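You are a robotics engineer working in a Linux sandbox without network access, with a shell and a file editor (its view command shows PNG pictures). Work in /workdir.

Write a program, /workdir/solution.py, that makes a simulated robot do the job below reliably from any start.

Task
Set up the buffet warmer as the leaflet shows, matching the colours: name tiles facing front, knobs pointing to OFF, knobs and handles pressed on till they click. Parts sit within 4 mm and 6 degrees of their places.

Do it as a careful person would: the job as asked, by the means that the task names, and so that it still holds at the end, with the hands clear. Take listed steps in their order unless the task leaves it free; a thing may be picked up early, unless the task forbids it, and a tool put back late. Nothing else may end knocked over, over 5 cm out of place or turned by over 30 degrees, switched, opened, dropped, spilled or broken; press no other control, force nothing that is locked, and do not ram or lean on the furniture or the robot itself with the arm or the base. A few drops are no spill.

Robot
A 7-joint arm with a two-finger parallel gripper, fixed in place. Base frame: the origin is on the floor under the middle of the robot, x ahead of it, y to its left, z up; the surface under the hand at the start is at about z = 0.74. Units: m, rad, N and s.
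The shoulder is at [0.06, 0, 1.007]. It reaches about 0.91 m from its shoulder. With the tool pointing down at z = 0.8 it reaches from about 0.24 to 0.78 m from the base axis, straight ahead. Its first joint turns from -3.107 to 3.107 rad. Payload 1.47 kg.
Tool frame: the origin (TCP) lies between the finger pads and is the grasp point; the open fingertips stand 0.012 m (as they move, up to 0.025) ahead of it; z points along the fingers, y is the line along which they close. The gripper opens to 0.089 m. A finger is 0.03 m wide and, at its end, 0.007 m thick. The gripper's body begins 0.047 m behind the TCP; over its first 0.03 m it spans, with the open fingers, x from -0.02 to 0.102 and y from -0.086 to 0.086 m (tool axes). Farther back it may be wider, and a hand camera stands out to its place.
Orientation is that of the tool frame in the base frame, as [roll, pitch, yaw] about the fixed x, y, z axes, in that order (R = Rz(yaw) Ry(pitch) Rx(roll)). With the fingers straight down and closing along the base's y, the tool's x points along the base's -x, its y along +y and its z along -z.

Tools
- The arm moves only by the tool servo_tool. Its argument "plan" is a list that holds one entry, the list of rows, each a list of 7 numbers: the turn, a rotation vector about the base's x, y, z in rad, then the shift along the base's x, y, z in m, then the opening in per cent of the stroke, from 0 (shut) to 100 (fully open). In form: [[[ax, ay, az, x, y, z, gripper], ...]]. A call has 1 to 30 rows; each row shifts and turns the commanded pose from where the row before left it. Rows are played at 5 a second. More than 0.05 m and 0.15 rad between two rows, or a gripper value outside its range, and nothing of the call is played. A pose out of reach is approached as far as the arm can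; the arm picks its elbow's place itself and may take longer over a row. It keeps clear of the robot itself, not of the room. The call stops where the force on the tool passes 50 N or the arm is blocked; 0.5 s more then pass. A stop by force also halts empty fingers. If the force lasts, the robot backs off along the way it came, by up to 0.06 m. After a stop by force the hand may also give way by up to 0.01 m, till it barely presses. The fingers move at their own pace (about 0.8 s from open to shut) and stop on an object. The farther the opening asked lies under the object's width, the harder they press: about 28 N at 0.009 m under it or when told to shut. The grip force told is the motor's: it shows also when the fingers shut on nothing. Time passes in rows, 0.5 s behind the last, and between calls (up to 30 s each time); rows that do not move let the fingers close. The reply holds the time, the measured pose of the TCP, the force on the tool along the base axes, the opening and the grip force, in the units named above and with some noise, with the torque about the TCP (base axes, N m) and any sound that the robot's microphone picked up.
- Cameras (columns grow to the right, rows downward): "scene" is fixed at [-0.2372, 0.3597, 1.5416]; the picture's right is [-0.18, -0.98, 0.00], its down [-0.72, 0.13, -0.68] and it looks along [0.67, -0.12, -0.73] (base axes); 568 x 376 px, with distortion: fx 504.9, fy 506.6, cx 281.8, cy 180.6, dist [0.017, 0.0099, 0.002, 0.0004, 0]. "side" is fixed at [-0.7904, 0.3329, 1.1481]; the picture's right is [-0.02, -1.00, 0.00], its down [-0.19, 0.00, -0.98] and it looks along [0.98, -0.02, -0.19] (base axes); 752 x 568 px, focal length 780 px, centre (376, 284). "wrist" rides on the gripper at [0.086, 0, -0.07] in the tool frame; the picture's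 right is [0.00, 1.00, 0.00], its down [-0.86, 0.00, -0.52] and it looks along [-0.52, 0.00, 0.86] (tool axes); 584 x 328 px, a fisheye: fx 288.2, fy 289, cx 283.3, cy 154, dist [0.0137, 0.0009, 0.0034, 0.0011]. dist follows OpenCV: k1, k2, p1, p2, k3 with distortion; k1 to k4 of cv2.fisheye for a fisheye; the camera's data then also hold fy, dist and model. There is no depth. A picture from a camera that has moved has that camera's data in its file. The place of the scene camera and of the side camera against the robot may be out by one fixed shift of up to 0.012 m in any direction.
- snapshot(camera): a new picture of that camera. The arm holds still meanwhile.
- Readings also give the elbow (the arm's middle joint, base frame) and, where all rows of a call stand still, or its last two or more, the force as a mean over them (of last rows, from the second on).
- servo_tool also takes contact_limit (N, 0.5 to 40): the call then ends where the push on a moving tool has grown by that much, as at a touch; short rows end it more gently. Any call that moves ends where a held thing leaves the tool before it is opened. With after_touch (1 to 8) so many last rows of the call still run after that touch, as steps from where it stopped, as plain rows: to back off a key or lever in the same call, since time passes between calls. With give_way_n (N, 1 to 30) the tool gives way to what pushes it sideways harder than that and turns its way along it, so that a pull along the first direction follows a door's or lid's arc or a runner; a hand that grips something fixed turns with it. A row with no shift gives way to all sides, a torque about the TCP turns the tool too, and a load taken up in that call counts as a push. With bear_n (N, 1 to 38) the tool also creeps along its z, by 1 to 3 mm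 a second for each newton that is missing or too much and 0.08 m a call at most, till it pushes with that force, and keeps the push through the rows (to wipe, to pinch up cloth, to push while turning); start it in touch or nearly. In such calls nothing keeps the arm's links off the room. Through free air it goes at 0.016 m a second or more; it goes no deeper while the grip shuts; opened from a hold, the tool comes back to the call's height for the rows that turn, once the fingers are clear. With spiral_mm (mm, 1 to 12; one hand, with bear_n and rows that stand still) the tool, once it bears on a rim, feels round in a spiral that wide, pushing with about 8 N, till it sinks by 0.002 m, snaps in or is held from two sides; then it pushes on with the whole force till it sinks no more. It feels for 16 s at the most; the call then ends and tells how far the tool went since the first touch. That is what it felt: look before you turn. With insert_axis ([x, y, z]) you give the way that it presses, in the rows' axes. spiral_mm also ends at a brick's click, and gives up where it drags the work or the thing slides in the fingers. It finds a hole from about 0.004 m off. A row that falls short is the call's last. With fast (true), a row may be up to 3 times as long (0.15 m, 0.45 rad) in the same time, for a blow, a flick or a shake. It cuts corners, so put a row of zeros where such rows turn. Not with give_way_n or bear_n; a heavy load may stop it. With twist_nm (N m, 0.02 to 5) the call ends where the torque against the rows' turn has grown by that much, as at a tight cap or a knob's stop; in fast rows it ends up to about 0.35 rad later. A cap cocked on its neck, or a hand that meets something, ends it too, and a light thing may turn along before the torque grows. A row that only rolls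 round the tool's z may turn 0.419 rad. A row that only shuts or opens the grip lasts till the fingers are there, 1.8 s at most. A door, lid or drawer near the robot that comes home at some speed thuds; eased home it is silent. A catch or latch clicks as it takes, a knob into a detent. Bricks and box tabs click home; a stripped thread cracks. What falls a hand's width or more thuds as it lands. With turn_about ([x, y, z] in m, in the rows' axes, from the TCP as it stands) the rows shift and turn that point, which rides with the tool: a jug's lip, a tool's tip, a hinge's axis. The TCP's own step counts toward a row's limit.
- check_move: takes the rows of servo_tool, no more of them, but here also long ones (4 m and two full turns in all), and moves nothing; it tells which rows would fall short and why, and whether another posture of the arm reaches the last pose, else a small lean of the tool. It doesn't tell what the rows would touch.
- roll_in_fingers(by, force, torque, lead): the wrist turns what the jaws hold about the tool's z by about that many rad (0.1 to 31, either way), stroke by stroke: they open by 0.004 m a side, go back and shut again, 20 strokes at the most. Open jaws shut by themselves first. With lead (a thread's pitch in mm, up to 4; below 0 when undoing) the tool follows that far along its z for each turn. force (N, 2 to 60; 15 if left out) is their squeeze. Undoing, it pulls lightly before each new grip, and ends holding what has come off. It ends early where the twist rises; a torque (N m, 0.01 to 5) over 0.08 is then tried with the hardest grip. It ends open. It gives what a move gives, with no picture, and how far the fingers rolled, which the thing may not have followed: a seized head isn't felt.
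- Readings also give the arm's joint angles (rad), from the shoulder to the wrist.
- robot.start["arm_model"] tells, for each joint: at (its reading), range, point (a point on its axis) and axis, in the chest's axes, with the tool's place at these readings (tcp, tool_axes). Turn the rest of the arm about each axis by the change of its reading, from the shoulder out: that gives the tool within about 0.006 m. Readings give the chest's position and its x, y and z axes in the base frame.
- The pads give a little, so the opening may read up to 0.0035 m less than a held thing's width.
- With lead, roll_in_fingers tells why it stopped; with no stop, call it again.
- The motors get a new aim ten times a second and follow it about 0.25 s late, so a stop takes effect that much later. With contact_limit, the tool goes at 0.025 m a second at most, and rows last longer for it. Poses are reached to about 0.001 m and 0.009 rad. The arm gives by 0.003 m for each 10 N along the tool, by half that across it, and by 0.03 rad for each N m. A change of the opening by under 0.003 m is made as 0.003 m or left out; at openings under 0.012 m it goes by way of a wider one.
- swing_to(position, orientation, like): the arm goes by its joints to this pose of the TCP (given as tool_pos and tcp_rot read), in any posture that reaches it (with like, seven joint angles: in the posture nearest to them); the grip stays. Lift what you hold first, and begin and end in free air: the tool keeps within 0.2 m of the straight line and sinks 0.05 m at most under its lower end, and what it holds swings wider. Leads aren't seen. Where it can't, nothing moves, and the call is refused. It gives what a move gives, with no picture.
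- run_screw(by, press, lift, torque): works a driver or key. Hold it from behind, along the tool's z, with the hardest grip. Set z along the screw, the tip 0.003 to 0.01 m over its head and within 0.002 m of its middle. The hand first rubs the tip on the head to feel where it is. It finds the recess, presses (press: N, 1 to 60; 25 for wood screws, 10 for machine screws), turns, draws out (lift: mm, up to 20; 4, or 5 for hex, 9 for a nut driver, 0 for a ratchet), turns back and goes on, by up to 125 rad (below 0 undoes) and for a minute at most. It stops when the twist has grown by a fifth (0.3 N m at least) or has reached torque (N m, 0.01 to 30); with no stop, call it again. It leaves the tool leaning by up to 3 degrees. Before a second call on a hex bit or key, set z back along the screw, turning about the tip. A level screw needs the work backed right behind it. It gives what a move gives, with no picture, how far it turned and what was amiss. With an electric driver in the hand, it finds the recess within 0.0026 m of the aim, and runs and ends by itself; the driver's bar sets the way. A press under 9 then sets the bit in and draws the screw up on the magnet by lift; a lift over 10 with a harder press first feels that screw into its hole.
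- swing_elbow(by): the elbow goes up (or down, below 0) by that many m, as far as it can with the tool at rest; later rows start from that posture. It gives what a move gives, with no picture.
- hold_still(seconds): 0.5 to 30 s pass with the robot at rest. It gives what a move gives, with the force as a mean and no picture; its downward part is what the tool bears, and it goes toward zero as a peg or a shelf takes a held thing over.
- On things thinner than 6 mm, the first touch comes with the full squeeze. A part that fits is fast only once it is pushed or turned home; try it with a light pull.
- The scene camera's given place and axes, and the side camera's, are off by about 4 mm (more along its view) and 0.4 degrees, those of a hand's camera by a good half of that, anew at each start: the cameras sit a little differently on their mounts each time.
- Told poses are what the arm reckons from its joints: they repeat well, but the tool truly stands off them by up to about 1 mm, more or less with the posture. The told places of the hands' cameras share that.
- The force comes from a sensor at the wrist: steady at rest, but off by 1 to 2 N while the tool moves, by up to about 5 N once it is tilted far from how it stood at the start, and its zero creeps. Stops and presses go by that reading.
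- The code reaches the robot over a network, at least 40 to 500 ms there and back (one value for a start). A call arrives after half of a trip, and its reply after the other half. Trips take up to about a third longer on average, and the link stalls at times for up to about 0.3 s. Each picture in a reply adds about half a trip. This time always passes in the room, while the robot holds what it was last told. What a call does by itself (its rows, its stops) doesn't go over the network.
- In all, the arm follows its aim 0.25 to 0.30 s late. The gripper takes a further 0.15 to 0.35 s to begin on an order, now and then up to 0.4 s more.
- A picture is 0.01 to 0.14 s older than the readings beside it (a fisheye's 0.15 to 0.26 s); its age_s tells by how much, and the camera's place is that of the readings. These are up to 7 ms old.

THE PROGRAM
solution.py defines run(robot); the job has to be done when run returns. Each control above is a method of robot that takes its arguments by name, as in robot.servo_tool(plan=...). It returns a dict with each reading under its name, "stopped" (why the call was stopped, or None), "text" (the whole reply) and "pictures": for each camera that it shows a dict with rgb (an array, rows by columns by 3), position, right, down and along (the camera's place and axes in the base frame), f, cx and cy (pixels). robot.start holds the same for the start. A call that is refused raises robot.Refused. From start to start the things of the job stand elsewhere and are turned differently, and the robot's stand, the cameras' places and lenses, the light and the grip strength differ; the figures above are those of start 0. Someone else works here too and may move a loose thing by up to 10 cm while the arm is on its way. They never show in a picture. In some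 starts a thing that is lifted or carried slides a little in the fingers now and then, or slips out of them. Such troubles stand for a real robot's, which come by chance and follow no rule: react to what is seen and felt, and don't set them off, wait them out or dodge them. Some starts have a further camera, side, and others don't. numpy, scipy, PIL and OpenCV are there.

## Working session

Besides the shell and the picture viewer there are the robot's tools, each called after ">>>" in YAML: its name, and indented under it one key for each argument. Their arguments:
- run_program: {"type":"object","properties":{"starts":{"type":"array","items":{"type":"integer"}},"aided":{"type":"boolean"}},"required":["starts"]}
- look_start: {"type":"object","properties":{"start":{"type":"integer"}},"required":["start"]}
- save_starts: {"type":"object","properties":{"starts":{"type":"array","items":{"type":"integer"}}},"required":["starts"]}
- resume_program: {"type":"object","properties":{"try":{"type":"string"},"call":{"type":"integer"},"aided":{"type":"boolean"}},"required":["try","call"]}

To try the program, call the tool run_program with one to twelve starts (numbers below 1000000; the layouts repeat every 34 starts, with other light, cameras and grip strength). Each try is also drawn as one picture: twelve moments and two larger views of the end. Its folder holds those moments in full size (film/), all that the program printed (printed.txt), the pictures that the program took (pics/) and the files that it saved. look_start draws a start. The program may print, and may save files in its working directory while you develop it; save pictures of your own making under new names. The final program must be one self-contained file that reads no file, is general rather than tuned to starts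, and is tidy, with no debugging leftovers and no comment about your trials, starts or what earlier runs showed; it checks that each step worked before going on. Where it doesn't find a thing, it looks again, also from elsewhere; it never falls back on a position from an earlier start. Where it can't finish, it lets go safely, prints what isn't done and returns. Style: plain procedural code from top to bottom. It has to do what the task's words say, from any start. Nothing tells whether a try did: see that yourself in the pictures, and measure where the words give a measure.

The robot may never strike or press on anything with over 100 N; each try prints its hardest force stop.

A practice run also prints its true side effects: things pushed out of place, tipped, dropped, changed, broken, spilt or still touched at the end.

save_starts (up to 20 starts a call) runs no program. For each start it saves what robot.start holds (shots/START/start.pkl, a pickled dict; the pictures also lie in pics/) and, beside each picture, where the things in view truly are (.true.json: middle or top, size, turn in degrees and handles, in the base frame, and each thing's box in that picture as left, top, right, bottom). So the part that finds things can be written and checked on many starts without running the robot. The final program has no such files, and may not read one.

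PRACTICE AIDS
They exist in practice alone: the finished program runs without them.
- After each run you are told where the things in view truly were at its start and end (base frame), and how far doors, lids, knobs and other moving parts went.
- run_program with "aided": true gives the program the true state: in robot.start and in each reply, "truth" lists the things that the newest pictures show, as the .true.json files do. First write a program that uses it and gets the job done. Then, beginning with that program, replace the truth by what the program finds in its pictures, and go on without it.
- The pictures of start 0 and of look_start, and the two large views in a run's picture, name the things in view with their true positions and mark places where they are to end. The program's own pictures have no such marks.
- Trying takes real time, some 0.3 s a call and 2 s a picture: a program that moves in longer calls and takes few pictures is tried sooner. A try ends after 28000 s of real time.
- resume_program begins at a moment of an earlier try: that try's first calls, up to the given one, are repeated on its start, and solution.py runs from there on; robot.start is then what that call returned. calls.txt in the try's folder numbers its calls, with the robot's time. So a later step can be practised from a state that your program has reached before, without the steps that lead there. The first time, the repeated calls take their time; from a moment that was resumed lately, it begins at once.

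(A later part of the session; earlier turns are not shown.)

View /workdir/view/a.png

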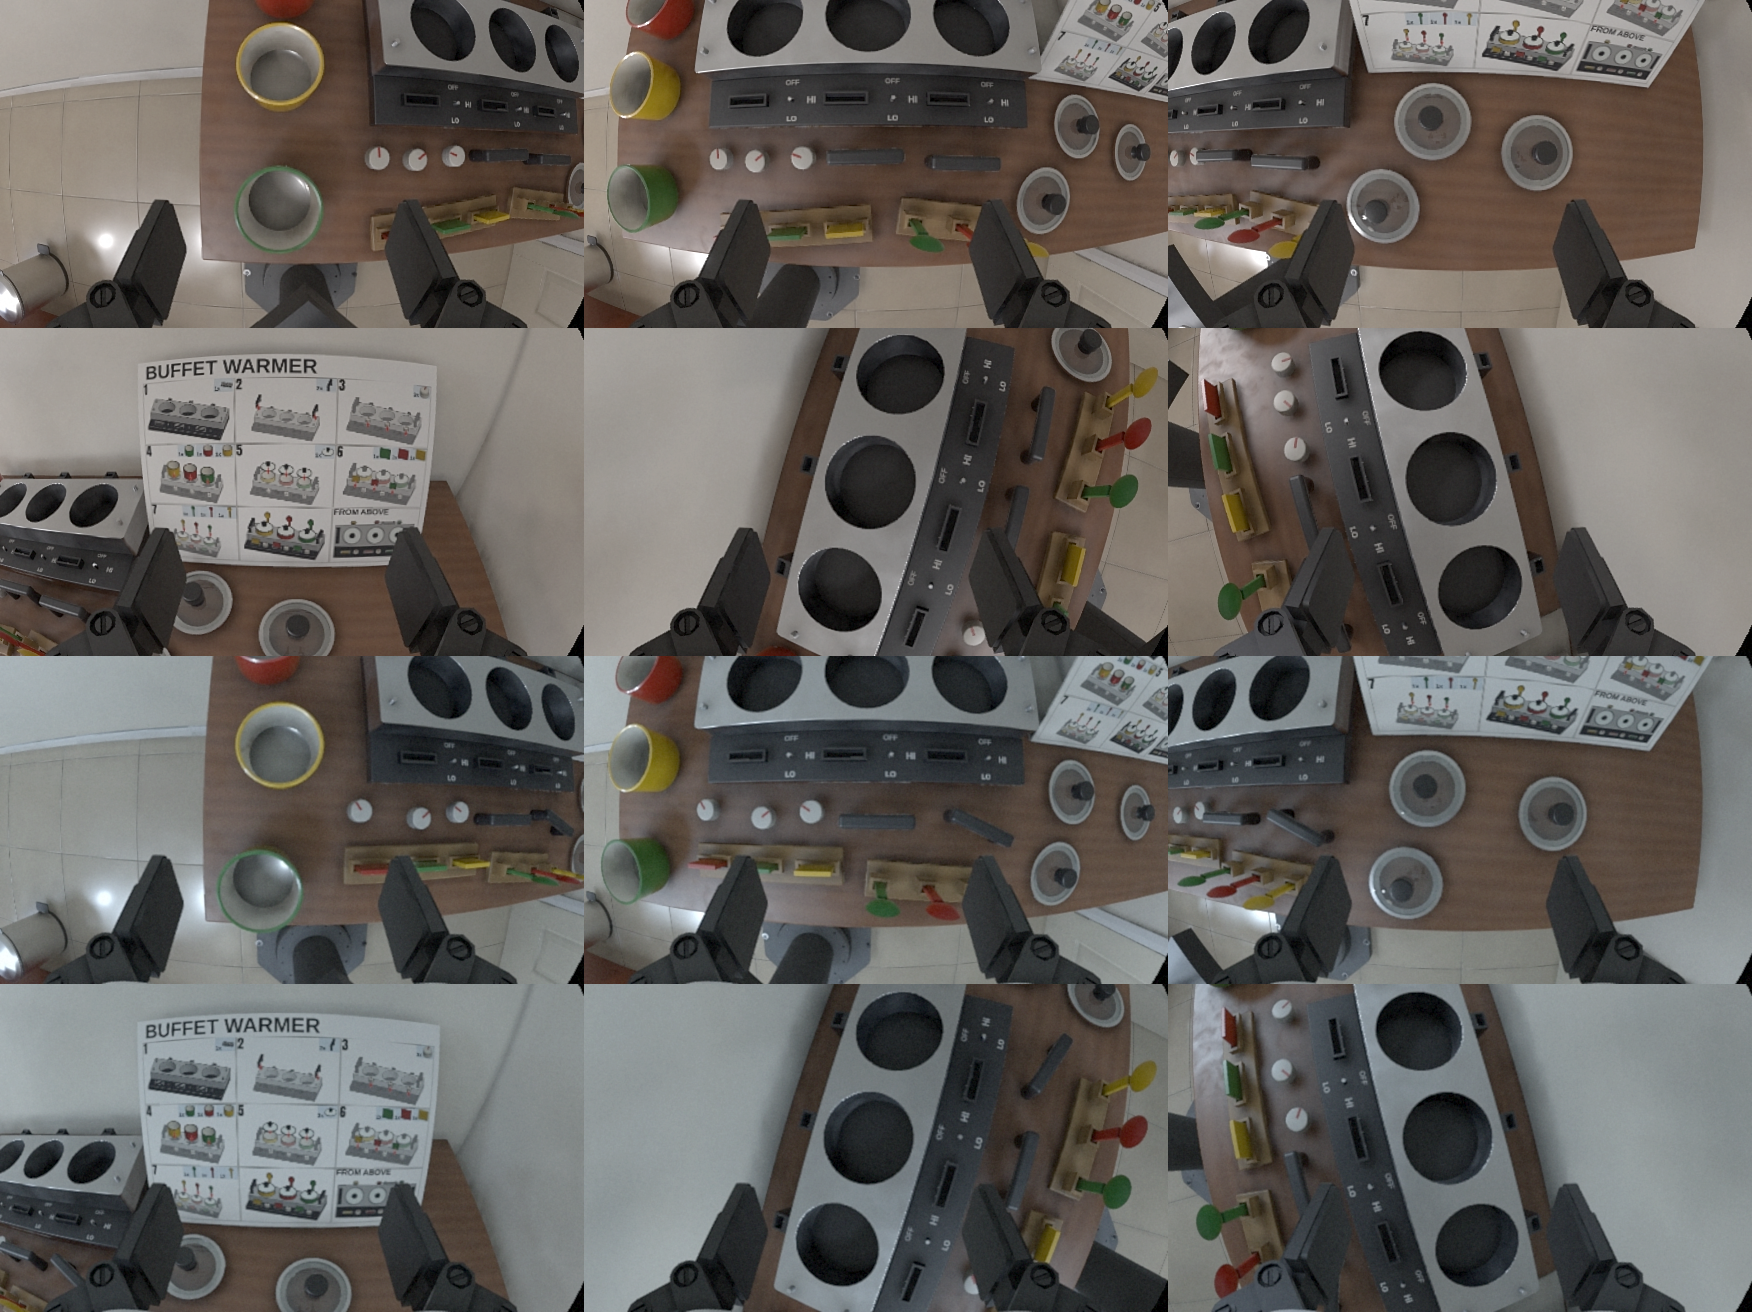

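```bash
cd /workdir && ls -la . src dev runs | head -120
```

```text
.:
total 60
drwxr-xr-x  9 agent agent  4096 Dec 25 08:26 .
drwxr-xr-x 22 root  root   4096 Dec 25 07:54 ..
drwxr-xr-x  2 agent agent  4096 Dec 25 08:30 dev
drwxr-xr-x  2 agent agent  4096 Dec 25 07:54 pics
drwxr-xr-x 17 agent agent  4096 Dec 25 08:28 runs
drwxr-xr-x 36 agent agent  4096 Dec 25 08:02 shots
-rw-r--r--  1 agent agent 20141 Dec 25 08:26 solution.py
drwxr-xr-x  2 agent agent  4096 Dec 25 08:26 src
drwxr-xr-x  3 agent agent  4096 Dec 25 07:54 start0
drwxr-xr-x  2 agent agent  4096 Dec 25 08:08 view

dev:
total 84
drwxr-xr-x 2 agent agent 4096 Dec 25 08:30 .
drwxr-xr-x 9 agent agent 4096 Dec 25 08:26 ..
-rw-r--r-- 1 agent agent  224 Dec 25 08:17 cal_005_start1.npy
-rw-r--r-- 1 agent agent  224 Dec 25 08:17 cal_006_start19.npy
-rw-r--r-- 1 agent agent 2458 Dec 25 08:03 cam.py
-rw-r--r-- 1 agent agent  989 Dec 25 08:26 collect.py
-rw-r--r-- 1 agent agent  744 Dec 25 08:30 data.py
-rw-r--r-- 1 agent agent 3327 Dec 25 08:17 fit.py
-rw-r--r-- 1 agent agent  686 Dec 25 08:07 grid.py
-rw-r--r-- 1 agent agent  176 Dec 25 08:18 he19.npy
-rw-r--r-- 1 agent agent  614 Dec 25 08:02 mont.py
-rw-r--r-- 1 agent agent 1502 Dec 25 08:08 t1.py
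-rw-r--r-- 1 agent agent  884 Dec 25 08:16 t2.py
-rw-r--r-- 1 agent agent  644 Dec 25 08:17 t3.py
-rw-r--r-- 1 agent agent 1626 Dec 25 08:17 t4.py
-rw-r--r-- 1 agent agent 2934 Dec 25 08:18 t5.py
-rw-r--r-- 1 agent agent  818 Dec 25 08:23 t6.py
-rw-r--r-- 1 agent agent 1165 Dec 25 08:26 t7.py
-rw-r--r-- 1 agent agent 1074 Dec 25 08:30 t8.py
-rw-r--r-- 1 agent agent  312 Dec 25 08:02 truth.py
-rw-r--r-- 1 agent agent 3414 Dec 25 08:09 x_base.py

runs:
total 68
drwxr-xr-x 17 agent agent 4096 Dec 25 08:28 .
drwxr-xr-x  9 agent agent 4096 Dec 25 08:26 ..
drwxr-xr-x  3 agent agent 4096 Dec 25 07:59 002_start1
drwxr-xr-x  4 agent agent 4096 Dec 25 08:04 004_start1
drwxr-xr-x  4 agent agent 4096 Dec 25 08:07 005_start1
drwxr-xr-x  4 agent agent 4096 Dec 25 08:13 006_start19
drwxr-xr-x  4 agent agent 4096 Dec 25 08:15 007_start0
drwxr-xr-x  4 agent agent 4096 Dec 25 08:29 008_start11
drwxr-xr-x  4 agent agent 4096 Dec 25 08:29 008_start12
drwxr-xr-x  4 agent agent 4096 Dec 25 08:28 008_start2
drwxr-xr-x  4 agent agent 4096 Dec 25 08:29 008_start22
drwxr-xr-x  4 agent agent 4096 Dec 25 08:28 008_start23
drwxr-xr-x  4 agent agent 4096 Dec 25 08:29 008_start27
drwxr-xr-x  4 agent agent 4096 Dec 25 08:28 008_start3
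drwxr-xr-x  4 agent agent 4096 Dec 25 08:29 008_start5
drwxr-xr-x  4 agent agent 4096 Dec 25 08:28 008_start6
drwxr-xr-x  4 agent agent 4096 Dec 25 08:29 008_start7

src:
total 28
drwxr-xr-x 2 agent agent  4096 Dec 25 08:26 .
drwxr-xr-x 9 agent agent  4096 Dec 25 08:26 ..
-rw-r--r-- 1 agent agent  3645 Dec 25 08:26 a_head.py
-rw-r--r-- 1 agent agent 12198 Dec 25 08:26 b_arm.py
-rw-r--r-- 1 agent agent  3309 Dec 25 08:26 c_cam.py
```

```bash
cd /workdir && cat src/a_head.py src/b_arm.py src/c_cam.py
```

```text
"""Set up the buffet warmer as its leaflet shows.

The hand camera finds the warmer and the parts. Each part is then looked at again, picked up, measured in
the fingers, set into its place and checked: handles, knobs, crocks, lids, name tiles, spoons.
Poses are 4 x 4 matrices in the base frame; lengths are in metres.
"""
from types import SimpleNamespace

import cv2
import numpy as np
from scipy.optimize import least_squares
from scipy.spatial.transform import Rotation

UP = np.array([0.0, 0.0, 1.0])
TABLE_HEIGHT = 0.74
STROKE = 0.089

S = SimpleNamespace()  # all that the program knows of the robot and the table


class Failed(Exception):
    """A step did not work; the message says why."""


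# ---------------------------------------------------------------- shapes

# Solids are (form, centre, half sizes) in mm, in the frame of their thing: origin under its middle, x to the
# right, y to the back, z up, as it stands on the finished warmer.
WELLS = (-125, 0, 125)
SHAPES = {
    "warmer": [("box", (0, 0, 38), (215, 62, 38)), ("box", (0, -94, 16), (215, 32.5, 16))]
              + [("box", (x - 27, -95, 39), (27, 8, 7)) for x in WELLS]
              + [("box", (x, 72, 56), (11, 10, 20)) for x in WELLS]
              + [("disc", (x + 30, -95, 38), (3, 3, 6)) for x in WELLS]
              + [("disc", (x, y, 81), (4, 4, 5)) for x in (-200, 200) for y in (-36, 36)],
    "handle": [("box", (0, 0, 40.5), (46, 8.5, 5.5))] + [("disc", (x, 0, 17.5), (9.5, 9.5, 17.5)) for x in (-36, 36)],
    "knob": [("disc", (0, 0, 10), (15, 15, 10))],
    "crock": [("disc", (0, 0, 38), (48, 48, 38))],
    "lid": [("disc", (0, 0, 10), (49.5, 49.5, 3)), ("disc", (0, 0, 39), (14.5, 14.5, 8)),
            ("disc", (0, 0, 22), (10, 10, 9)), ("disc", (0, 0, 9), (36, 36, 9))],
    "tile": [("box", (0, 0, 22), (22, 3, 22))],
    "spoon": [("box", (0, 0, 42), (6, 3, 42)), ("bowl", (0, 0, 104), (17, 3.5, 24))],
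    "tile rack": [("box", (0, 0, -6), (38, 23, 6)), ("box", (0, 0, 7), (27, 8, 7))],
    "spoon rack": [("box", (0, 0, -6), (31, 23, 6)), ("box", (0, 0, 15), (11, 8, 15))],
    "leaflet": [("box", (0, 30, 149), (212, 30, 149))],
    "table": [("box", (0, 0, -500), (2000, 2000, 500))],
    "wall": [("box", (0, 500, 0), (2000, 500, 2000))],
    "unseen": [("box", (0, 0, 70), (2000, 2000, 70))],
}


# ---------------------------------------------------------------- poses

def unit(v):
    return v / (np.linalg.norm(v, axis=-1, keepdims=True) + 1e-12)


def pose(position=(0, 0, 0), turn=(0, 0, 0)):
    """The pose at a position, turned by a rotation vector."""
    T = np.eye(4)
    T[:3, :3] = cv2.Rodrigues(np.array(turn, float))[0]
    T[:3, 3] = position
    return T


def spin(angle):
    return pose(turn=(0, 0, angle))


def frame(position, z, x):
    """The pose whose z axis is z and whose x axis is as near to x as it can be."""
    z = unit(np.array(z, float))
    x = unit(x - z * np.dot(x, z))
    T = pose(position)
    T[:3, :3] = np.column_stack([x, np.cross(z, x), z])
    return T


def shifted(T, step):
    return pose(step) @ T


def carry(T, points):
    return points @ T[:3, :3].T + T[:3, 3]


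def difference(A, B):
    """The shift and the turn (base axes) that lead from pose A to pose B."""
    return B[:3, 3] - A[:3, 3], Rotation.from_matrix(B[:3, :3] @ A[:3, :3].T).as_rotvec()


def between(A, B, share):
    step, turn = difference(A, B)
    T = pose(turn=turn * share) @ A
    T[:3, 3] = A[:3, 3] + step * share
    return T


def heading(v):
    return np.arctan2(v[1], v[0])


def new_thing(kind, where, colour=None):
    return SimpleNamespace(kind=kind, pose=where, colour=colour, place=None)


# ---------------------------------------------------------------- kinematics

def load_arm(start):
    model, chest = start["arm_model"], np.array(start["chest position"])
    axes = np.array(model["tool_axes"])
    S.arm = SimpleNamespace(at=np.array(model["at"]), axes=unit(np.array(model["axis"])),
                            points=np.array(model["point"]) + chest,
                            tool=frame(model["tcp"] + chest, axes[2], axes[0]),
                            low=np.array(model["range"])[:, 0] + 0.08, high=np.array(model["range"])[:, 1] - 0.08)
    S.arm.low[3] = 0.62  # the arm is at full stretch a little below this elbow angle
    S.shoulder = S.arm.points[0]


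def forward(q):
    """Tool poses, joint points and joint axes for rows of joint angles."""
    T, points, axes = np.tile(np.eye(4), (len(q), 1, 1)), [], []
    for angle, point, axis in zip((q - S.arm.at).T, S.arm.points, S.arm.axes):
        points.append(T[:, :3, :3] @ point + T[:, :3, 3])
        axes.append(T[:, :3, :3] @ axis)
        joint = np.tile(np.eye(4), (len(q), 1, 1))
        joint[:, :3, :3] = Rotation.from_rotvec(np.outer(angle, axis)).as_matrix()
        joint[:, :3, 3] = point - joint[:, :3, :3] @ point
        T = T @ joint
    return T @ S.arm.tool, np.stack(points, 1), np.stack(axes, 1)


def inverse(goals, q, relax=0):
    """Joint angles for the goal poses, found from q on, and whether they reach them.

    For the first `relax` rounds the posture also drifts to one with the elbow up and the wrist unrolled.
    """
    q = np.array(q, float)
    for k in range(relax + 14):
        T, points, axes = forward(q)
        turn = Rotation.from_matrix(goals[:, :3, :3] @ T[:, :3, :3].transpose(0, 2, 1)).as_rotvec()
        error = np.hstack([goals[:, :3, 3] - T[:, :3, 3], 0.3 * turn])
        J = np.concatenate([np.cross(axes, T[:, None, :3, 3] - points), 0.3 * axes], 2)
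        drift = -q * [0, 0, 0.3, 0, 0.1, 0, 0] * (k < relax)
        drift[:, 6] -= np.sign(q[:, 6]) * np.maximum(abs(q[:, 6]) - 2.4, 0) * (k < relax)
        missing = error - np.einsum("nij,ni->nj", J, drift)
        damped = J.transpose(0, 2, 1) @ J + (1e-3 if k < relax / 2 else 2e-5) * np.eye(6)
        step = drift + (J @ np.linalg.solve(damped, missing[..., None]))[..., 0]
        q += step / np.maximum(abs(step).max(1, keepdims=True) / 0.35, 1)
        q = np.clip(q, S.arm.low, S.arm.high)
    return q, np.linalg.norm(error, axis=1) < 0.0005


def strain(q):
    """How awkward postures are: elbow aside or stretched or folded, wrist rolled, joints near their ends."""
    near_end = np.maximum(0.35 - np.minimum(q - S.arm.low, S.arm.high - q), 0).sum(-1)
    return (0.5 * q[..., 2] ** 2 + 0.15 * q[..., 4] ** 2 + 0.08 * q[..., 6] ** 2 + 4 * near_end
            + 4 * np.maximum(-0.7 - q[..., 1], 0) + 4 * np.maximum(q[..., 3] - 2.7, 0))


def postures(goals):
    """The easiest posture for each goal pose, and its strain (infinite where the pose is out of reach)."""
    goals = np.array(goals)
    offset = goals[:, :3, 3] - 0.2 * goals[:, :3, 2] - S.shoulder
    bearing = np.arctan2(offset[:, 1], offset[:, 0])
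    roll = (bearing - np.arctan2(goals[:, 1, 1], goals[:, 0, 1]) + np.pi / 2) % (2 * np.pi) - np.pi
    seeds = []
    for bend, aside in ((1.0, 0), (-0.7, 0), (1.0, -0.6), (1.0, 0.6)):
        seed = np.tile([0, 0.2, aside, 1.9, 0, bend, 0], (len(goals), 1))
        seed[:, 0], seed[:, 6] = bearing - aside, roll if aside == 0 else np.where(abs(roll) > 2.4, 4 * aside, roll)
        seeds.append(seed)
    q, reached = inverse(np.tile(goals, (len(seeds), 1, 1)), np.vstack(seeds), relax=30)
    cost = np.where(reached, strain(q), np.inf).reshape(len(seeds), -1)
    best, each = cost.argmin(0), np.arange(len(goals))
    return q.reshape(len(seeds), -1, 7)[best, each], cost[best, each]


def follow(q, goal):
    """The postures along the straight way from posture q to a goal pose, or None if the arm cannot follow it."""
    start = forward(q[None])[0][0]
    step, turn = difference(start, goal)
    count = int(max(np.linalg.norm(step) / 0.025, np.linalg.norm(turn) / 0.2)) + 1
    way = [q]
    for k in range(1, count + 1):
        after, reached = inverse(between(start, goal, k / count)[None], way[-1][None])
        if not reached[0] or abs(after[0] - way[-1]).max() > 0.6:
            return None
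        way.append(after[0])
    return np.array(way)


# ---------------------------------------------------------------- clearance

def box_points(centre, half, spacing):
    """Points all over the faces of a box."""
    axes = [np.linspace(-h, h, int(np.ceil(2 * h / spacing)) + 1) for h in half]
    grid = np.stack(np.meshgrid(*axes), -1).reshape(-1, 3)
    return grid[(abs(grid) >= np.array(half) - 1e-9).any(1)] + centre


def fingertip(gap):
    """How far the fingertips stand ahead of the TCP at an opening."""
    return np.sqrt(0.055 ** 2 - (gap / 2 - 0.009) ** 2) - 0.030


def finger_boxes(gap):
    """(centre, half sizes) of the pads, finger backs, finger joints and knuckles in the tool frame."""
    tip, boxes = fingertip(gap), []
    span = np.interp(gap, (0, 0.027, 0.049, STROKE), (0.052, 0.064, 0.072, 0.086))
    back = np.interp(gap, (0, 0.027, 0.049, STROKE), (0.042, 0.048, 0.056, 0.072))
    for side in (-1, 1):
        joint = np.array([0, side * (gap / 2 + 0.011), tip - 0.05])
        knuckle = np.array([0, side * (span - 0.008), -back])
        boxes += [((0, side * (gap / 2 + 0.0035), tip - 0.02), (0.0155, 0.0035, 0.02)),
                  ((0, side * (gap / 2 + 0.0105), tip - 0.023), (0.009, 0.0035, 0.017)),
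                  (joint, (0.0155, 0.009, 0.01)), ((joint + knuckle) / 2, (0.009, 0.011, 0.009)),
                  (knuckle, (0.009, 0.008, 0.008))]
    return boxes


def hand_points(gap):
    """Points over the hand in the tool frame, and the room that each should have around it."""
    body = [((0.007, 0, -0.064), (0.027, 0.052, 0.018)), ((0, 0, -0.13), (0.036, 0.052, 0.048)),
            ((-0.043, 0, -0.099), (0.013, 0.026, 0.019)), ((0.091, 0, -0.083), (0.017, 0.014, 0.017))]
    fingers = np.vstack([box_points(centre, half, 0.011) for centre, half in finger_boxes(gap)])
    body = np.vstack([box_points(centre, half, 0.015) for centre, half in body])
    return np.vstack([fingers, body]), np.r_[np.zeros(len(fingers)), np.full(len(body), 0.002)]


def part_points(kind):
    """Points over a part, in its own frame."""
    clouds = []
    for form, centre, half in SHAPES[kind]:
        points = box_points((0, 0, 0), half, 12)
        if form == "disc":
            points[:, :2] /= np.maximum(np.hypot(points[:, :1], points[:, 1:2]) / half[0], 1)
        clouds.append((points + centre) / 1000)
    return np.vstack(clouds)


def solids(things):
    """The solids of some things, as arrays."""
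    rows = [(thing.pose @ pose(np.array(centre) / 1000), np.array(half) / 1000, form == "disc",
             thing.kind in ("table", "warmer")) for thing in things for form, centre, half in SHAPES[thing.kind]]
    poses, halves, discs, exact = (np.array(column) for column in zip(*rows))
    return SimpleNamespace(poses=poses, halves=halves, discs=discs, exact=exact)


def obstacles(*but):
    return solids([thing for thing in S.things if not any(thing is other for other in (S.held, *but))])


def distances(points, room, among=slice(None)):
    """Signed distances from points (columns) to solids (rows)."""
    poses, halves, discs = room.poses[among], room.halves[among], room.discs[among]
    local = (points[None] - poses[:, None, :3, 3]) @ poses[:, :3, :3]
    out = abs(local) - halves[:, None]
    out[discs, :, 0] = np.hypot(local[discs, :, 0], local[discs, :, 1]) - halves[discs, :1]
    out[discs, :, 1] = -1
    return np.linalg.norm(np.maximum(out, 0), axis=2) + np.minimum(out.max(2), 0)


def clearance(way, room, hand, trust=1):
    """The least room that hand and forearm have in the postures of a way, up to 0.05.

    The room to the table and the warmer, whose places are well known, counts `trust` times.
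    """
    least = 0.05
    for T, joints in zip(*forward(np.atleast_2d(way))[:2]):
        wrist, elbow = joints[4], joints[3]
        arm = [*carry(T, np.array([(0, 0, -0.2), (0, 0, -0.25)])), *(wrist + k * (elbow - wrist) / 4 for k in range(4))]
        for points, pad in ((carry(T, hand[0]), hand[1]), (np.array(arm), [0.045, 0.045, 0.06, 0.065, 0.07, 0.07])):
            middle = (points.max(0) + points.min(0)) / 2
            near = distances(middle[None], room)[:, 0] < np.linalg.norm(points - middle, axis=1).max() + 0.08
            if near.any():
                gaps = (distances(points, room, near) - pad).min(1)
                least = min(least, (gaps * np.where(room.exact[near], trust, 1)).min())
    return least


def hand_and_load():
    points, pad = hand_points(S.gap)
    if S.held is None:
        return points, pad
    load = carry(S.in_hand, part_points(S.held.kind))
    return np.vstack([points, load]), np.r_[pad, np.zeros(len(load))]


# ---------------------------------------------------------------- moving

def note(reply):
    """Keep the readings of a reply."""
    S.tool = pose(reply["tool_pos"], Rotation.from_euler("xyz", reply["tcp_rot"]).as_rotvec())
    S.joints, S.gap, S.force = np.array(reply["joint angles"]), reply["finger_gap"], np.array(reply["force"])
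    return reply


def play(rows, **options):
    """Play rows of (turn, shift) with the opening last asked for."""
    rows = [[float(value) for value in (*row, S.opening)] for row in rows]
    return note(S.robot.servo_tool(plan=[rows], **options))


def glide(goal, pace=0.03, rest=0, **options):
    """Move the tool straight to a pose, at most `pace` metres a row. Returns the last reply."""
    step, turn = difference(S.tool, goal)
    count = int(max(np.linalg.norm(step) / pace, np.linalg.norm(turn) / 0.12)) + 1
    rows = [np.r_[turn, step] / count] * count + [np.zeros(6)] * rest
    for first in range(0, len(rows), 30):
        reply = play(rows[first:first + 30], **options)
        if reply["stopped"]:
            break
    return reply


def set_gap(gap):
    S.opening = 100 * min(gap / STROKE, 1)
    return play([np.zeros(6)] * 2)


def swing(goal, q):
    try:
        return note(S.robot.swing_to(position=goal[:3, 3].tolist(), like=q.tolist(),
                                     orientation=Rotation.from_matrix(goal[:3, :3]).as_euler("xyz").tolist()))
    except S.robot.Refused:
        return None


def lifted(T, q, level):
    """The pose above T at a level, drawn in toward the shoulder if need be, and the way there from posture q."""
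    rise = max(level - T[2, 3], 0)
    inward = unit((S.shoulder - T[:3, 3]) * [1, 1, 0])
    for slant in (0, 0.3, 0.7):
        high = shifted(T, rise * (UP + slant * inward))
        way = follow(q, high)
        if way is not None:
            return high, way
    return None, None


def travel(goal, q):
    """Go to a pose and posture by a way that is clear of everything: straight, or else up, across and down."""
    room, hand = obstacles(), hand_and_load()
    at_ends = min(clearance(S.joints, room, hand), clearance(q, room, hand), 0.02)
    way = follow(S.joints, goal)
    if way is not None and abs(way[-1] - q).max() < 0.35 and clearance(way, room, hand) > at_ends - 0.003:
        return arrived(glide(goal, rest=1))
    for level in S.table + np.array([0.16, 0.20, 0.24, 0.28, 0.33, 0.38]):
        (start, up), (end, down) = lifted(S.tool, S.joints, level), lifted(goal, q, level)
        if up is None or down is None or min(clearance(w, room, hand) for w in (up, down)) < at_ends - 0.005:
            continue
        across = np.linspace(up[-1], down[-1], int(abs(up[-1] - down[-1]).max() / 0.08) + 2)
        if clearance(across, room, hand) < 0.03:
            continue
        if start[2, 3] > S.tool[2, 3] + 0.003:
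            arrived(glide(start))
        reply = swing(end, down[-1])
        if reply is not None:
            arrived(reply)
            return arrived(glide(goal, rest=1))
    raise Failed("there is no clear way for the arm")


def arrived(reply):
    if reply["stopped"]:
        raise Failed("the arm was stopped on its way: " + reply["stopped"])


# ---------------------------------------------------------------- cameras

def camera_pose(picture):
    """The camera's told pose: x to the picture's right, y down, z along the view."""
    return frame(picture["position"], picture["along"], np.array(picture["right"], float))


def new_view(picture, on_hand):
    """A picture with its camera's data and, for the hand camera, the state of the hand when it was taken."""
    height, width = picture["rgb"].shape[:2]
    return SimpleNamespace(rgb=picture["rgb"], told=camera_pose(picture), on_hand=on_hand, size=(width, height),
                           focus=np.array([picture["f"], picture.get("fy", picture["f"])]),
                           centre=np.array([picture["cx"], picture["cy"]]), dist=picture.get("dist", np.zeros(5)),
                           fisheye=picture.get("model") == "fisheye", gap=S.gap,
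                           smooth=cv2.GaussianBlur(picture["rgb"].astype(np.float32), (0, 0), 0.6))


def eye(view):
    """The camera's true pose, as far as it is known."""
    return view.told @ S.mount_error if view.on_hand else view.told


def project(view, points):
    """Pixels (column, row) of points."""
    T, k = eye(view), view.dist
    x, y, z = np.moveaxis((points - T[:3, 3]) @ T[:3, :3], -1, 0)
    if view.fisheye:
        radius = np.hypot(x, y) + 1e-12
        angle = np.arctan2(radius, z)
        scale = angle * np.polyval([k[3], k[2], k[1], k[0], 1], angle ** 2) / radius
        a, b = x * scale, y * scale
    else:
        x, y = x / np.maximum(z, 0.01), y / np.maximum(z, 0.01)
        r2 = np.minimum(x * x + y * y, 4)
        scale = np.polyval([k[4], k[1], k[0], 1], r2)
        a = x * scale + 2 * k[2] * x * y + k[3] * (r2 + 2 * x * x)
        b = y * scale + 2 * k[3] * x * y + k[2] * (r2 + 2 * y * y)
    return np.stack([a, b], -1) * view.focus + view.centre


def sample(image, pixels):
    """The values of an image at a 2D array of pixels."""
    return cv2.remap(image, pixels.astype(np.float32), None, cv2.INTER_LINEAR)


def snapshot(camera="wrist"):
    return new_view(S.robot.snapshot(camera=camera)["pictures"][camera], camera == "wrist")


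def look(target, distance, lean=0.0, roll=0.0):
    """Take a picture of a point from about a distance, looking down and outward by about `lean`."""
    goals, costs = [], []
    for more_lean in (0, 0.2, 0.4, 0.6, -0.2):
        for more_roll in (0, -0.3, 0.3, -0.6, 0.6):
            for further in (1, 1.15, 1.35):
                outward = unit((target - S.shoulder) * [1, 1, 0])
                sight = unit(np.tan(lean) * S.back + np.tan(more_lean) * outward - UP)
                camera = frame(target - further * distance * sight, sight, np.cross(S.back, UP))
                goals.append(camera @ spin(roll + more_roll) @ np.linalg.inv(S.mount))
                costs.append(3 * abs(more_lean) + 2 * abs(more_roll) + 4 * (further - 1))
    q, strains = postures(goals)
    costs, room, hand = strains + costs, obstacles(), hand_and_load()
    for k in np.argsort(costs)[:30]:
        if np.isfinite(costs[k]) and clearance(q[k], room, hand) > 0.035:
            try:
                travel(goals[k], q[k])
                return snapshot()
            except Failed:
                continue
    raise Failed("there is no place to look from")
```

```bash
cd /workdir && cat dev/collect.py dev/data.py dev/truth.py dev/cam.py dev/fit.py dev/grid.py dev/t7.py
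```

```text
import pickle
def run(robot):
    S.robot=robot; note(robot.start); load_arm(robot.start); S.opening=100; S.held=None; S.table=TABLE_HEIGHT; S.mount_error=np.eye(4)
    S.mount=np.linalg.inv(S.tool)@camera_pose(robot.start['pictures']['wrist'])
    T=robot.start['truth']; w=[t for t in T if 'warmer' in t['name']][0]
    W=pose(w['centre'][:2]+[.74],(0,0,np.radians(w['yaw'])))@pose((0,.0225,0))
    F=W if W[:3,1]@W[:3,3]>0 else W@spin(np.pi)@pose((0,.04,0)); S.back=F[:3,1]
    S.things=[new_thing('unseen',pose((0,0,.74))),new_thing('wall',F@pose((0,.11,0))),new_thing('leaflet',F@pose((.43,-.09,0),(-.35,0,0)))]
    V=[]
    for u in (-.33,0,.35): V.append(look(carry(F,np.array([u,-.16,0])),.38))
    V.append(look(carry(F,np.array([.45,-.01,.14])),.36,lean=.8))
    for lean,roll,d in ((.25,1.3,.3),(.25,-1.3,.3),(.7,0,.26)): V.append(look(carry(W,np.array([0,0,.076])),d,lean,roll)); print(S.joints)
    for v in V: del v.smooth
    pickle.dump((V,S.mount),open('views.pkl','wb'))
import sys,time,pickle,glob; sys.path.insert(0,'/workdir'); sys.path.insert(0,'/workdir/dev')
import numpy as np, cv2
from truth import truth
from cam import start, save
np.set_printoptions(precision=2,suppress=True,linewidth=170)
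IDS=[2,3,5,6,7,11,12,22,23,27]
def lib():
    import types; m=types.ModuleType('s')
    exec(compile(''.join(open(f).read() for f in sorted(glob.glob('/workdir/src/*.py'))),'/tmp/all.py','exec'),m.__dict__)
    open('/tmp/all.py','w').write(''.join(open(f).read() for f in sorted(glob.glob('/workdir/src/*.py'))))
    return m
def views(i):
    V,mount=pickle.load(open(f'/workdir/runs/008_start{i}/views.pkl','rb'))
    for v in V: v.smooth=cv2.GaussianBlur(v.rgb.astype(np.float32),(0,0),.6)
    return V,mount
import json,glob,numpy as np
def truth(i):
    out=[]
    for f in sorted(glob.glob(f'/workdir/shots/{i}/pics/*.true.json')):
        for t in json.load(open(f))['things']:
            if not any(t['name']==o['name'] and np.allclose(t['centre'],o['centre'],atol=.002) for o in out): out.append(t)
    return out
import numpy as np, cv2, json, pickle
def axes(p): 
    R=np.array([p['right'],p['down'],p['along']],float)
    u,_,v=np.linalg.svd(R); return u@v
def project(p,X):
    X=np.asarray(X,float); c=(X-np.asarray(p['position']))@axes(p).T
    x,y,z=c[...,0],c[...,1],c[...,2]
    d=p.get('dist'); m=p.get('model')
    if m=='fisheye':
        r=np.hypot(x,y); th=np.arctan2(r,z); t2=th*th
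        s=th*(1+t2*(d[0]+t2*(d[1]+t2*(d[2]+t2*d[3]))))/np.maximum(r,1e-9)
        a,b=x*s,y*s
    else:
        z=np.maximum(z,1e-3); a,b=x/z,y/z
        if d is not None:
            r2=a*a+b*b; k=1+r2*(d[0]+r2*(d[1]+r2*d[4]))
            a,b=a*k+2*d[2]*a*b+d[3]*(r2+2*a*a), b*k+d[2]*(r2+2*b*b)+2*d[3]*a*b
    return np.stack([p['f']*a+p['cx'],p.get('fy',p['f'])*b+p['cy']],-1)
def ray(p,uv):
    uv=np.asarray(uv,float); a=(uv[...,0]-p['cx'])/p['f']; b=(uv[...,1]-p['cy'])/p.get('fy',p['f'])
    d=p.get('dist'); m=p.get('model')
    if m=='fisheye':
        td=np.hypot(a,b); th=td.copy()
        for _ in range(10):
            t2=th*th; th=td/(1+t2*(d[0]+t2*(d[1]+t2*(d[2]+t2*d[3]))))
        s=np.sin(th)/np.maximum(td,1e-9); c=np.stack([a*s,b*s,np.cos(th)],-1)
    else:
        x,y=a,b
        if d is not None:
            for _ in range(10):
                r2=x*x+y*y; k=1+r2*(d[0]+r2*(d[1]+r2*d[4]))
                x,y=(a-2*d[2]*x*y-d[3]*(r2+2*x*x))/k,(b-d[2]*(r2+2*y*y)-2*d[3]*x*y)/k
        c=np.stack([x,y,np.ones_like(x)],-1); c/=np.linalg.norm(c,axis=-1,keepdims=True)
    return c@axes(p)
def hit(p,uv,z):
    r=ray(p,uv); o=np.asarray(p['position']); return o+r*((z-o[2])/r[...,2])[...,None]
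def tri(ps,uvs):
    A=np.zeros((3,3)); b=np.zeros(3)
    for p,uv in zip(ps,uvs):
        r=ray(p,uv); M=np.eye(3)-np.outer(r,r); A+=M; b+=M@np.asarray(p['position'])
    return np.linalg.solve(A,b)
def ortho(p,o,ex,ey,w,h,res,interp=cv2.INTER_CUBIC):
    """picture of the plane through o (centre), ex to the right, ey down"""
    u=(np.arange(int(w/res))+.5)*res-w/2; v=(np.arange(int(h/res))+.5)*res-h/2
    X=np.asarray(o)+u[None,:,None]*np.asarray(ex)+v[:,None,None]*np.asarray(ey)
    uv=project(p,X).astype(np.float32)
    return cv2.remap(p['rgb'],uv[...,0],uv[...,1],interp)
def load(f):
    p=json.load(open(f.replace('.png','.json'))); p['rgb']=cv2.imread(f)[:,:,::-1].copy(); return p
def start(i): return pickle.load(open(f'/workdir/shots/{i}/start.pkl','rb'))
def save(f,im,g=0.7):
    cv2.imwrite(f,(255*(im[:,:,::-1]/255.)**g).astype(np.uint8))
import sys,glob; sys.path.insert(0,'/workdir/dev')
from cam import *
from scipy.optimize import least_squares
from scipy.spatial.transform import Rotation as Rot
def corr(p,he):
    q=dict(p); A=axes(p); q['position']=np.array(p['position'])+he[:3]@A
    A=Rot.from_rotvec(he[3:]).as_matrix()@A; q['right'],q['down'],q['along']=A; return q
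def circle(c,r,n=48,a0=0,a1=2*np.pi):
    a=a0+(np.arange(n)+.5)/n*(a1-a0); return np.asarray(c)+r*np.stack([np.cos(a),np.sin(a),0*a],1),np.stack([-np.sin(a),np.cos(a),0*a],1)
def line(a,b,n=12):
    a=np.asarray(a,float); b=np.asarray(b,float); t=(np.arange(n)+.5)/n; return a+t[:,None]*(b-a),np.tile((b-a)/np.linalg.norm(b-a),(n,1))
def join(L): return np.vstack([l[0] for l in L]),np.vstack([l[1] for l in L])
def rz(a): return Rot.from_rotvec([0,0,a]).as_matrix()
def search(p,X,T,reach,sign=0):
    uv=project(p,X); t=project(p,X+1e-4*T)-uv; t/=np.linalg.norm(t,axis=1,keepdims=True)+1e-12; n=np.stack([-t[:,1],t[:,0]],1)
    s=np.arange(-reach-1.5,reach+1.6,.5); im=p.setdefault('fl',cv2.GaussianBlur(p['rgb'].astype(np.float32),(0,0),.6))
    pr=0
    for k in (-1.5,0,1.5):
        g=(uv[:,None]+s[None,:,None]*n[:,None]+k*t[:,None]).astype(np.float32); pr=pr+cv2.remap(im,g[...,0],g[...,1],cv2.INTER_LINEAR)/3
    d=(pr[:,4:]-pr[:,:-4]+pr[:,3:-1]-pr[:,1:-3])/3; s=s[2:-2]
    g=np.linalg.norm(d,axis=2)/1.73 if sign==0 else sign*d.mean(2)
    k=np.argmax(g[:,1:-1]*np.exp(-.5*(s[1:-1]/reach)**2),1)+1; i=np.arange(len(X))
    a,b,c=g[i,k-1],g[i,k],g[i,k+1]; off=s[k]+.25*(a-c)/np.minimum(a-2*b+c,-1e-6)
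    h,w=im.shape[:2]; u,v=uv.T
    fing=(v>195)&(((u>40)&(u<192))|((u>380)&(u<530)))
    ok=(b>=a)&(b>=c)&(b>2)&(u>reach)&(u<w-reach-14)&(v>reach)&(v<h-reach)&~fing
    return uv+off[:,None]*n,n,ok
def fit(model,x,P,reaches,he=None,free_he=False,sign=0,prior=None):
    x=np.array(x,float); nx=len(x); he=np.zeros(6) if he is None else he
    z=np.r_[x,he] if free_he else x
    for reach in reaches:
        X,T=model(z[:nx]); h=z[nx:] if free_he else he
        obs=[search(corr(p,h),X,T,reach,sign) for p in P]
        def res(z):
            X,_=model(z[:nx]); h=z[nx:] if free_he else he
            r=[((project(corr(p,h),X[ok])-uv[ok])*n[ok]).sum(1) for p,(uv,n,ok) in zip(P,obs)]
            if free_he: r.append(h/[.01,.01,.01,.02,.02,.02])
            r.append((z[:nx]-x)/.05)
            return np.concatenate(r)
        s=least_squares(res,z,loss='cauchy',f_scale=max(.3,reach/6),x_scale=.001); z=s.x
    r=res(z); J=s.jac; sd=np.sqrt(np.diag(np.linalg.inv(J.T@J)))*.3
    return z,np.median(abs(r)),sd
def draw(P,X,he,f,cols=3,sc=1,crop=None):
    ims=[]
    for p in P:
        uv=project(corr(p,he),X); im=p['rgb']; o=np.zeros(2)
        if crop:
            o=np.clip(np.round(uv.mean(0)-np.array(crop)/2),0,[584-crop[0],328-crop[1]]).astype(int); im=im[o[1]:o[1]+crop[1],o[0]:o[0]+crop[0]]
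        im=cv2.resize((255*(im/255.)**.65).astype(np.uint8),None,fx=sc,fy=sc,interpolation=cv2.INTER_CUBIC)
        for u,v in (uv-o+.5)*sc-.5:
            if abs(u)<1e4 and abs(v)<1e4: cv2.circle(im,(int(round(u)),int(round(v))),1 if sc>2 else 0,(0,255,255),-1)
        ims.append(im)
    ims+=[ims[0]*0]*(-len(ims)%cols)
    save(f,np.vstack([np.hstack(ims[i:i+cols]) for i in range(0,len(ims),cols)]),1)
np.set_printoptions(precision=2,suppress=True,linewidth=160)
import sys,cv2,glob,numpy as np,os
# grid.py out cols scale files...
out,n,sc=sys.argv[1],int(sys.argv[2]),float(sys.argv[3]); ims=[]
for f in sys.argv[4:]:
    im=cv2.imread(f); 
    g=min(1,np.log(.42)/np.log(max(im.mean(),5)/255)); im=(255*(im/255.)**g).astype(np.uint8)
    im=cv2.resize(im,None,fx=sc,fy=sc,interpolation=cv2.INTER_CUBIC if sc>=1 else cv2.INTER_AREA)
    cv2.putText(im,os.path.basename(f)[:-4],(3,14),0,0.45,(0,255,255),1); ims.append(im)
h=max(i.shape[0] for i in ims); w=max(i.shape[1] for i in ims)
M=np.zeros((h*((len(ims)+n-1)//n),w*n,3),np.uint8)
for k,im in enumerate(ims): M[(k//n)*h:(k//n)*h+im.shape[0],(k%n)*w:(k%n)*w+im.shape[1]]=im
cv2.imwrite(out,M)
import sys,time; sys.path.insert(0,'/workdir'); sys.path.insert(0,'/workdir/dev')
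import solution as s, numpy as np
from cam import start
from truth import truth
from scipy.spatial.transform import Rotation
class Fake:
    class Refused(Exception): pass
    def __init__(self,i):
        self.start=start(i); self.start['truth']=truth(i); self.q=np.array(self.start['joint angles'])
    def rep(self,T): return dict(stopped=None,tool_pos=T[:3,3],tcp_rot=Rotation.from_matrix(T[:3,:3]).as_euler('xyz'),finger_gap=.089,force=[0,0,0],**{'joint angles':self.q})
    def servo_tool(self,plan,**k):
        T=s.forward(self.q[None])[0][0]; r=np.array(plan[0]).sum(0); G=s.pose(turn=r[:3])@T; G[:3,3]=T[:3,3]+r[3:6]
        self.q=s.follow(self.q,G)[-1]; print('  servo',r[3:6].round(2),end=''); return self.rep(G)
    def swing_to(self,position,orientation,like):
        self.q=np.array(like); print('  swing',self.q.round(2),end=''); return self.rep(s.forward(self.q[None])[0][0])
    def snapshot(self,camera): print(); return self.start
if __name__=='__main__':
    import os; os.chdir('/tmp')
    for i in (6,27): t=time.time(); s.run(Fake(i)); print(time.time()-t)
```

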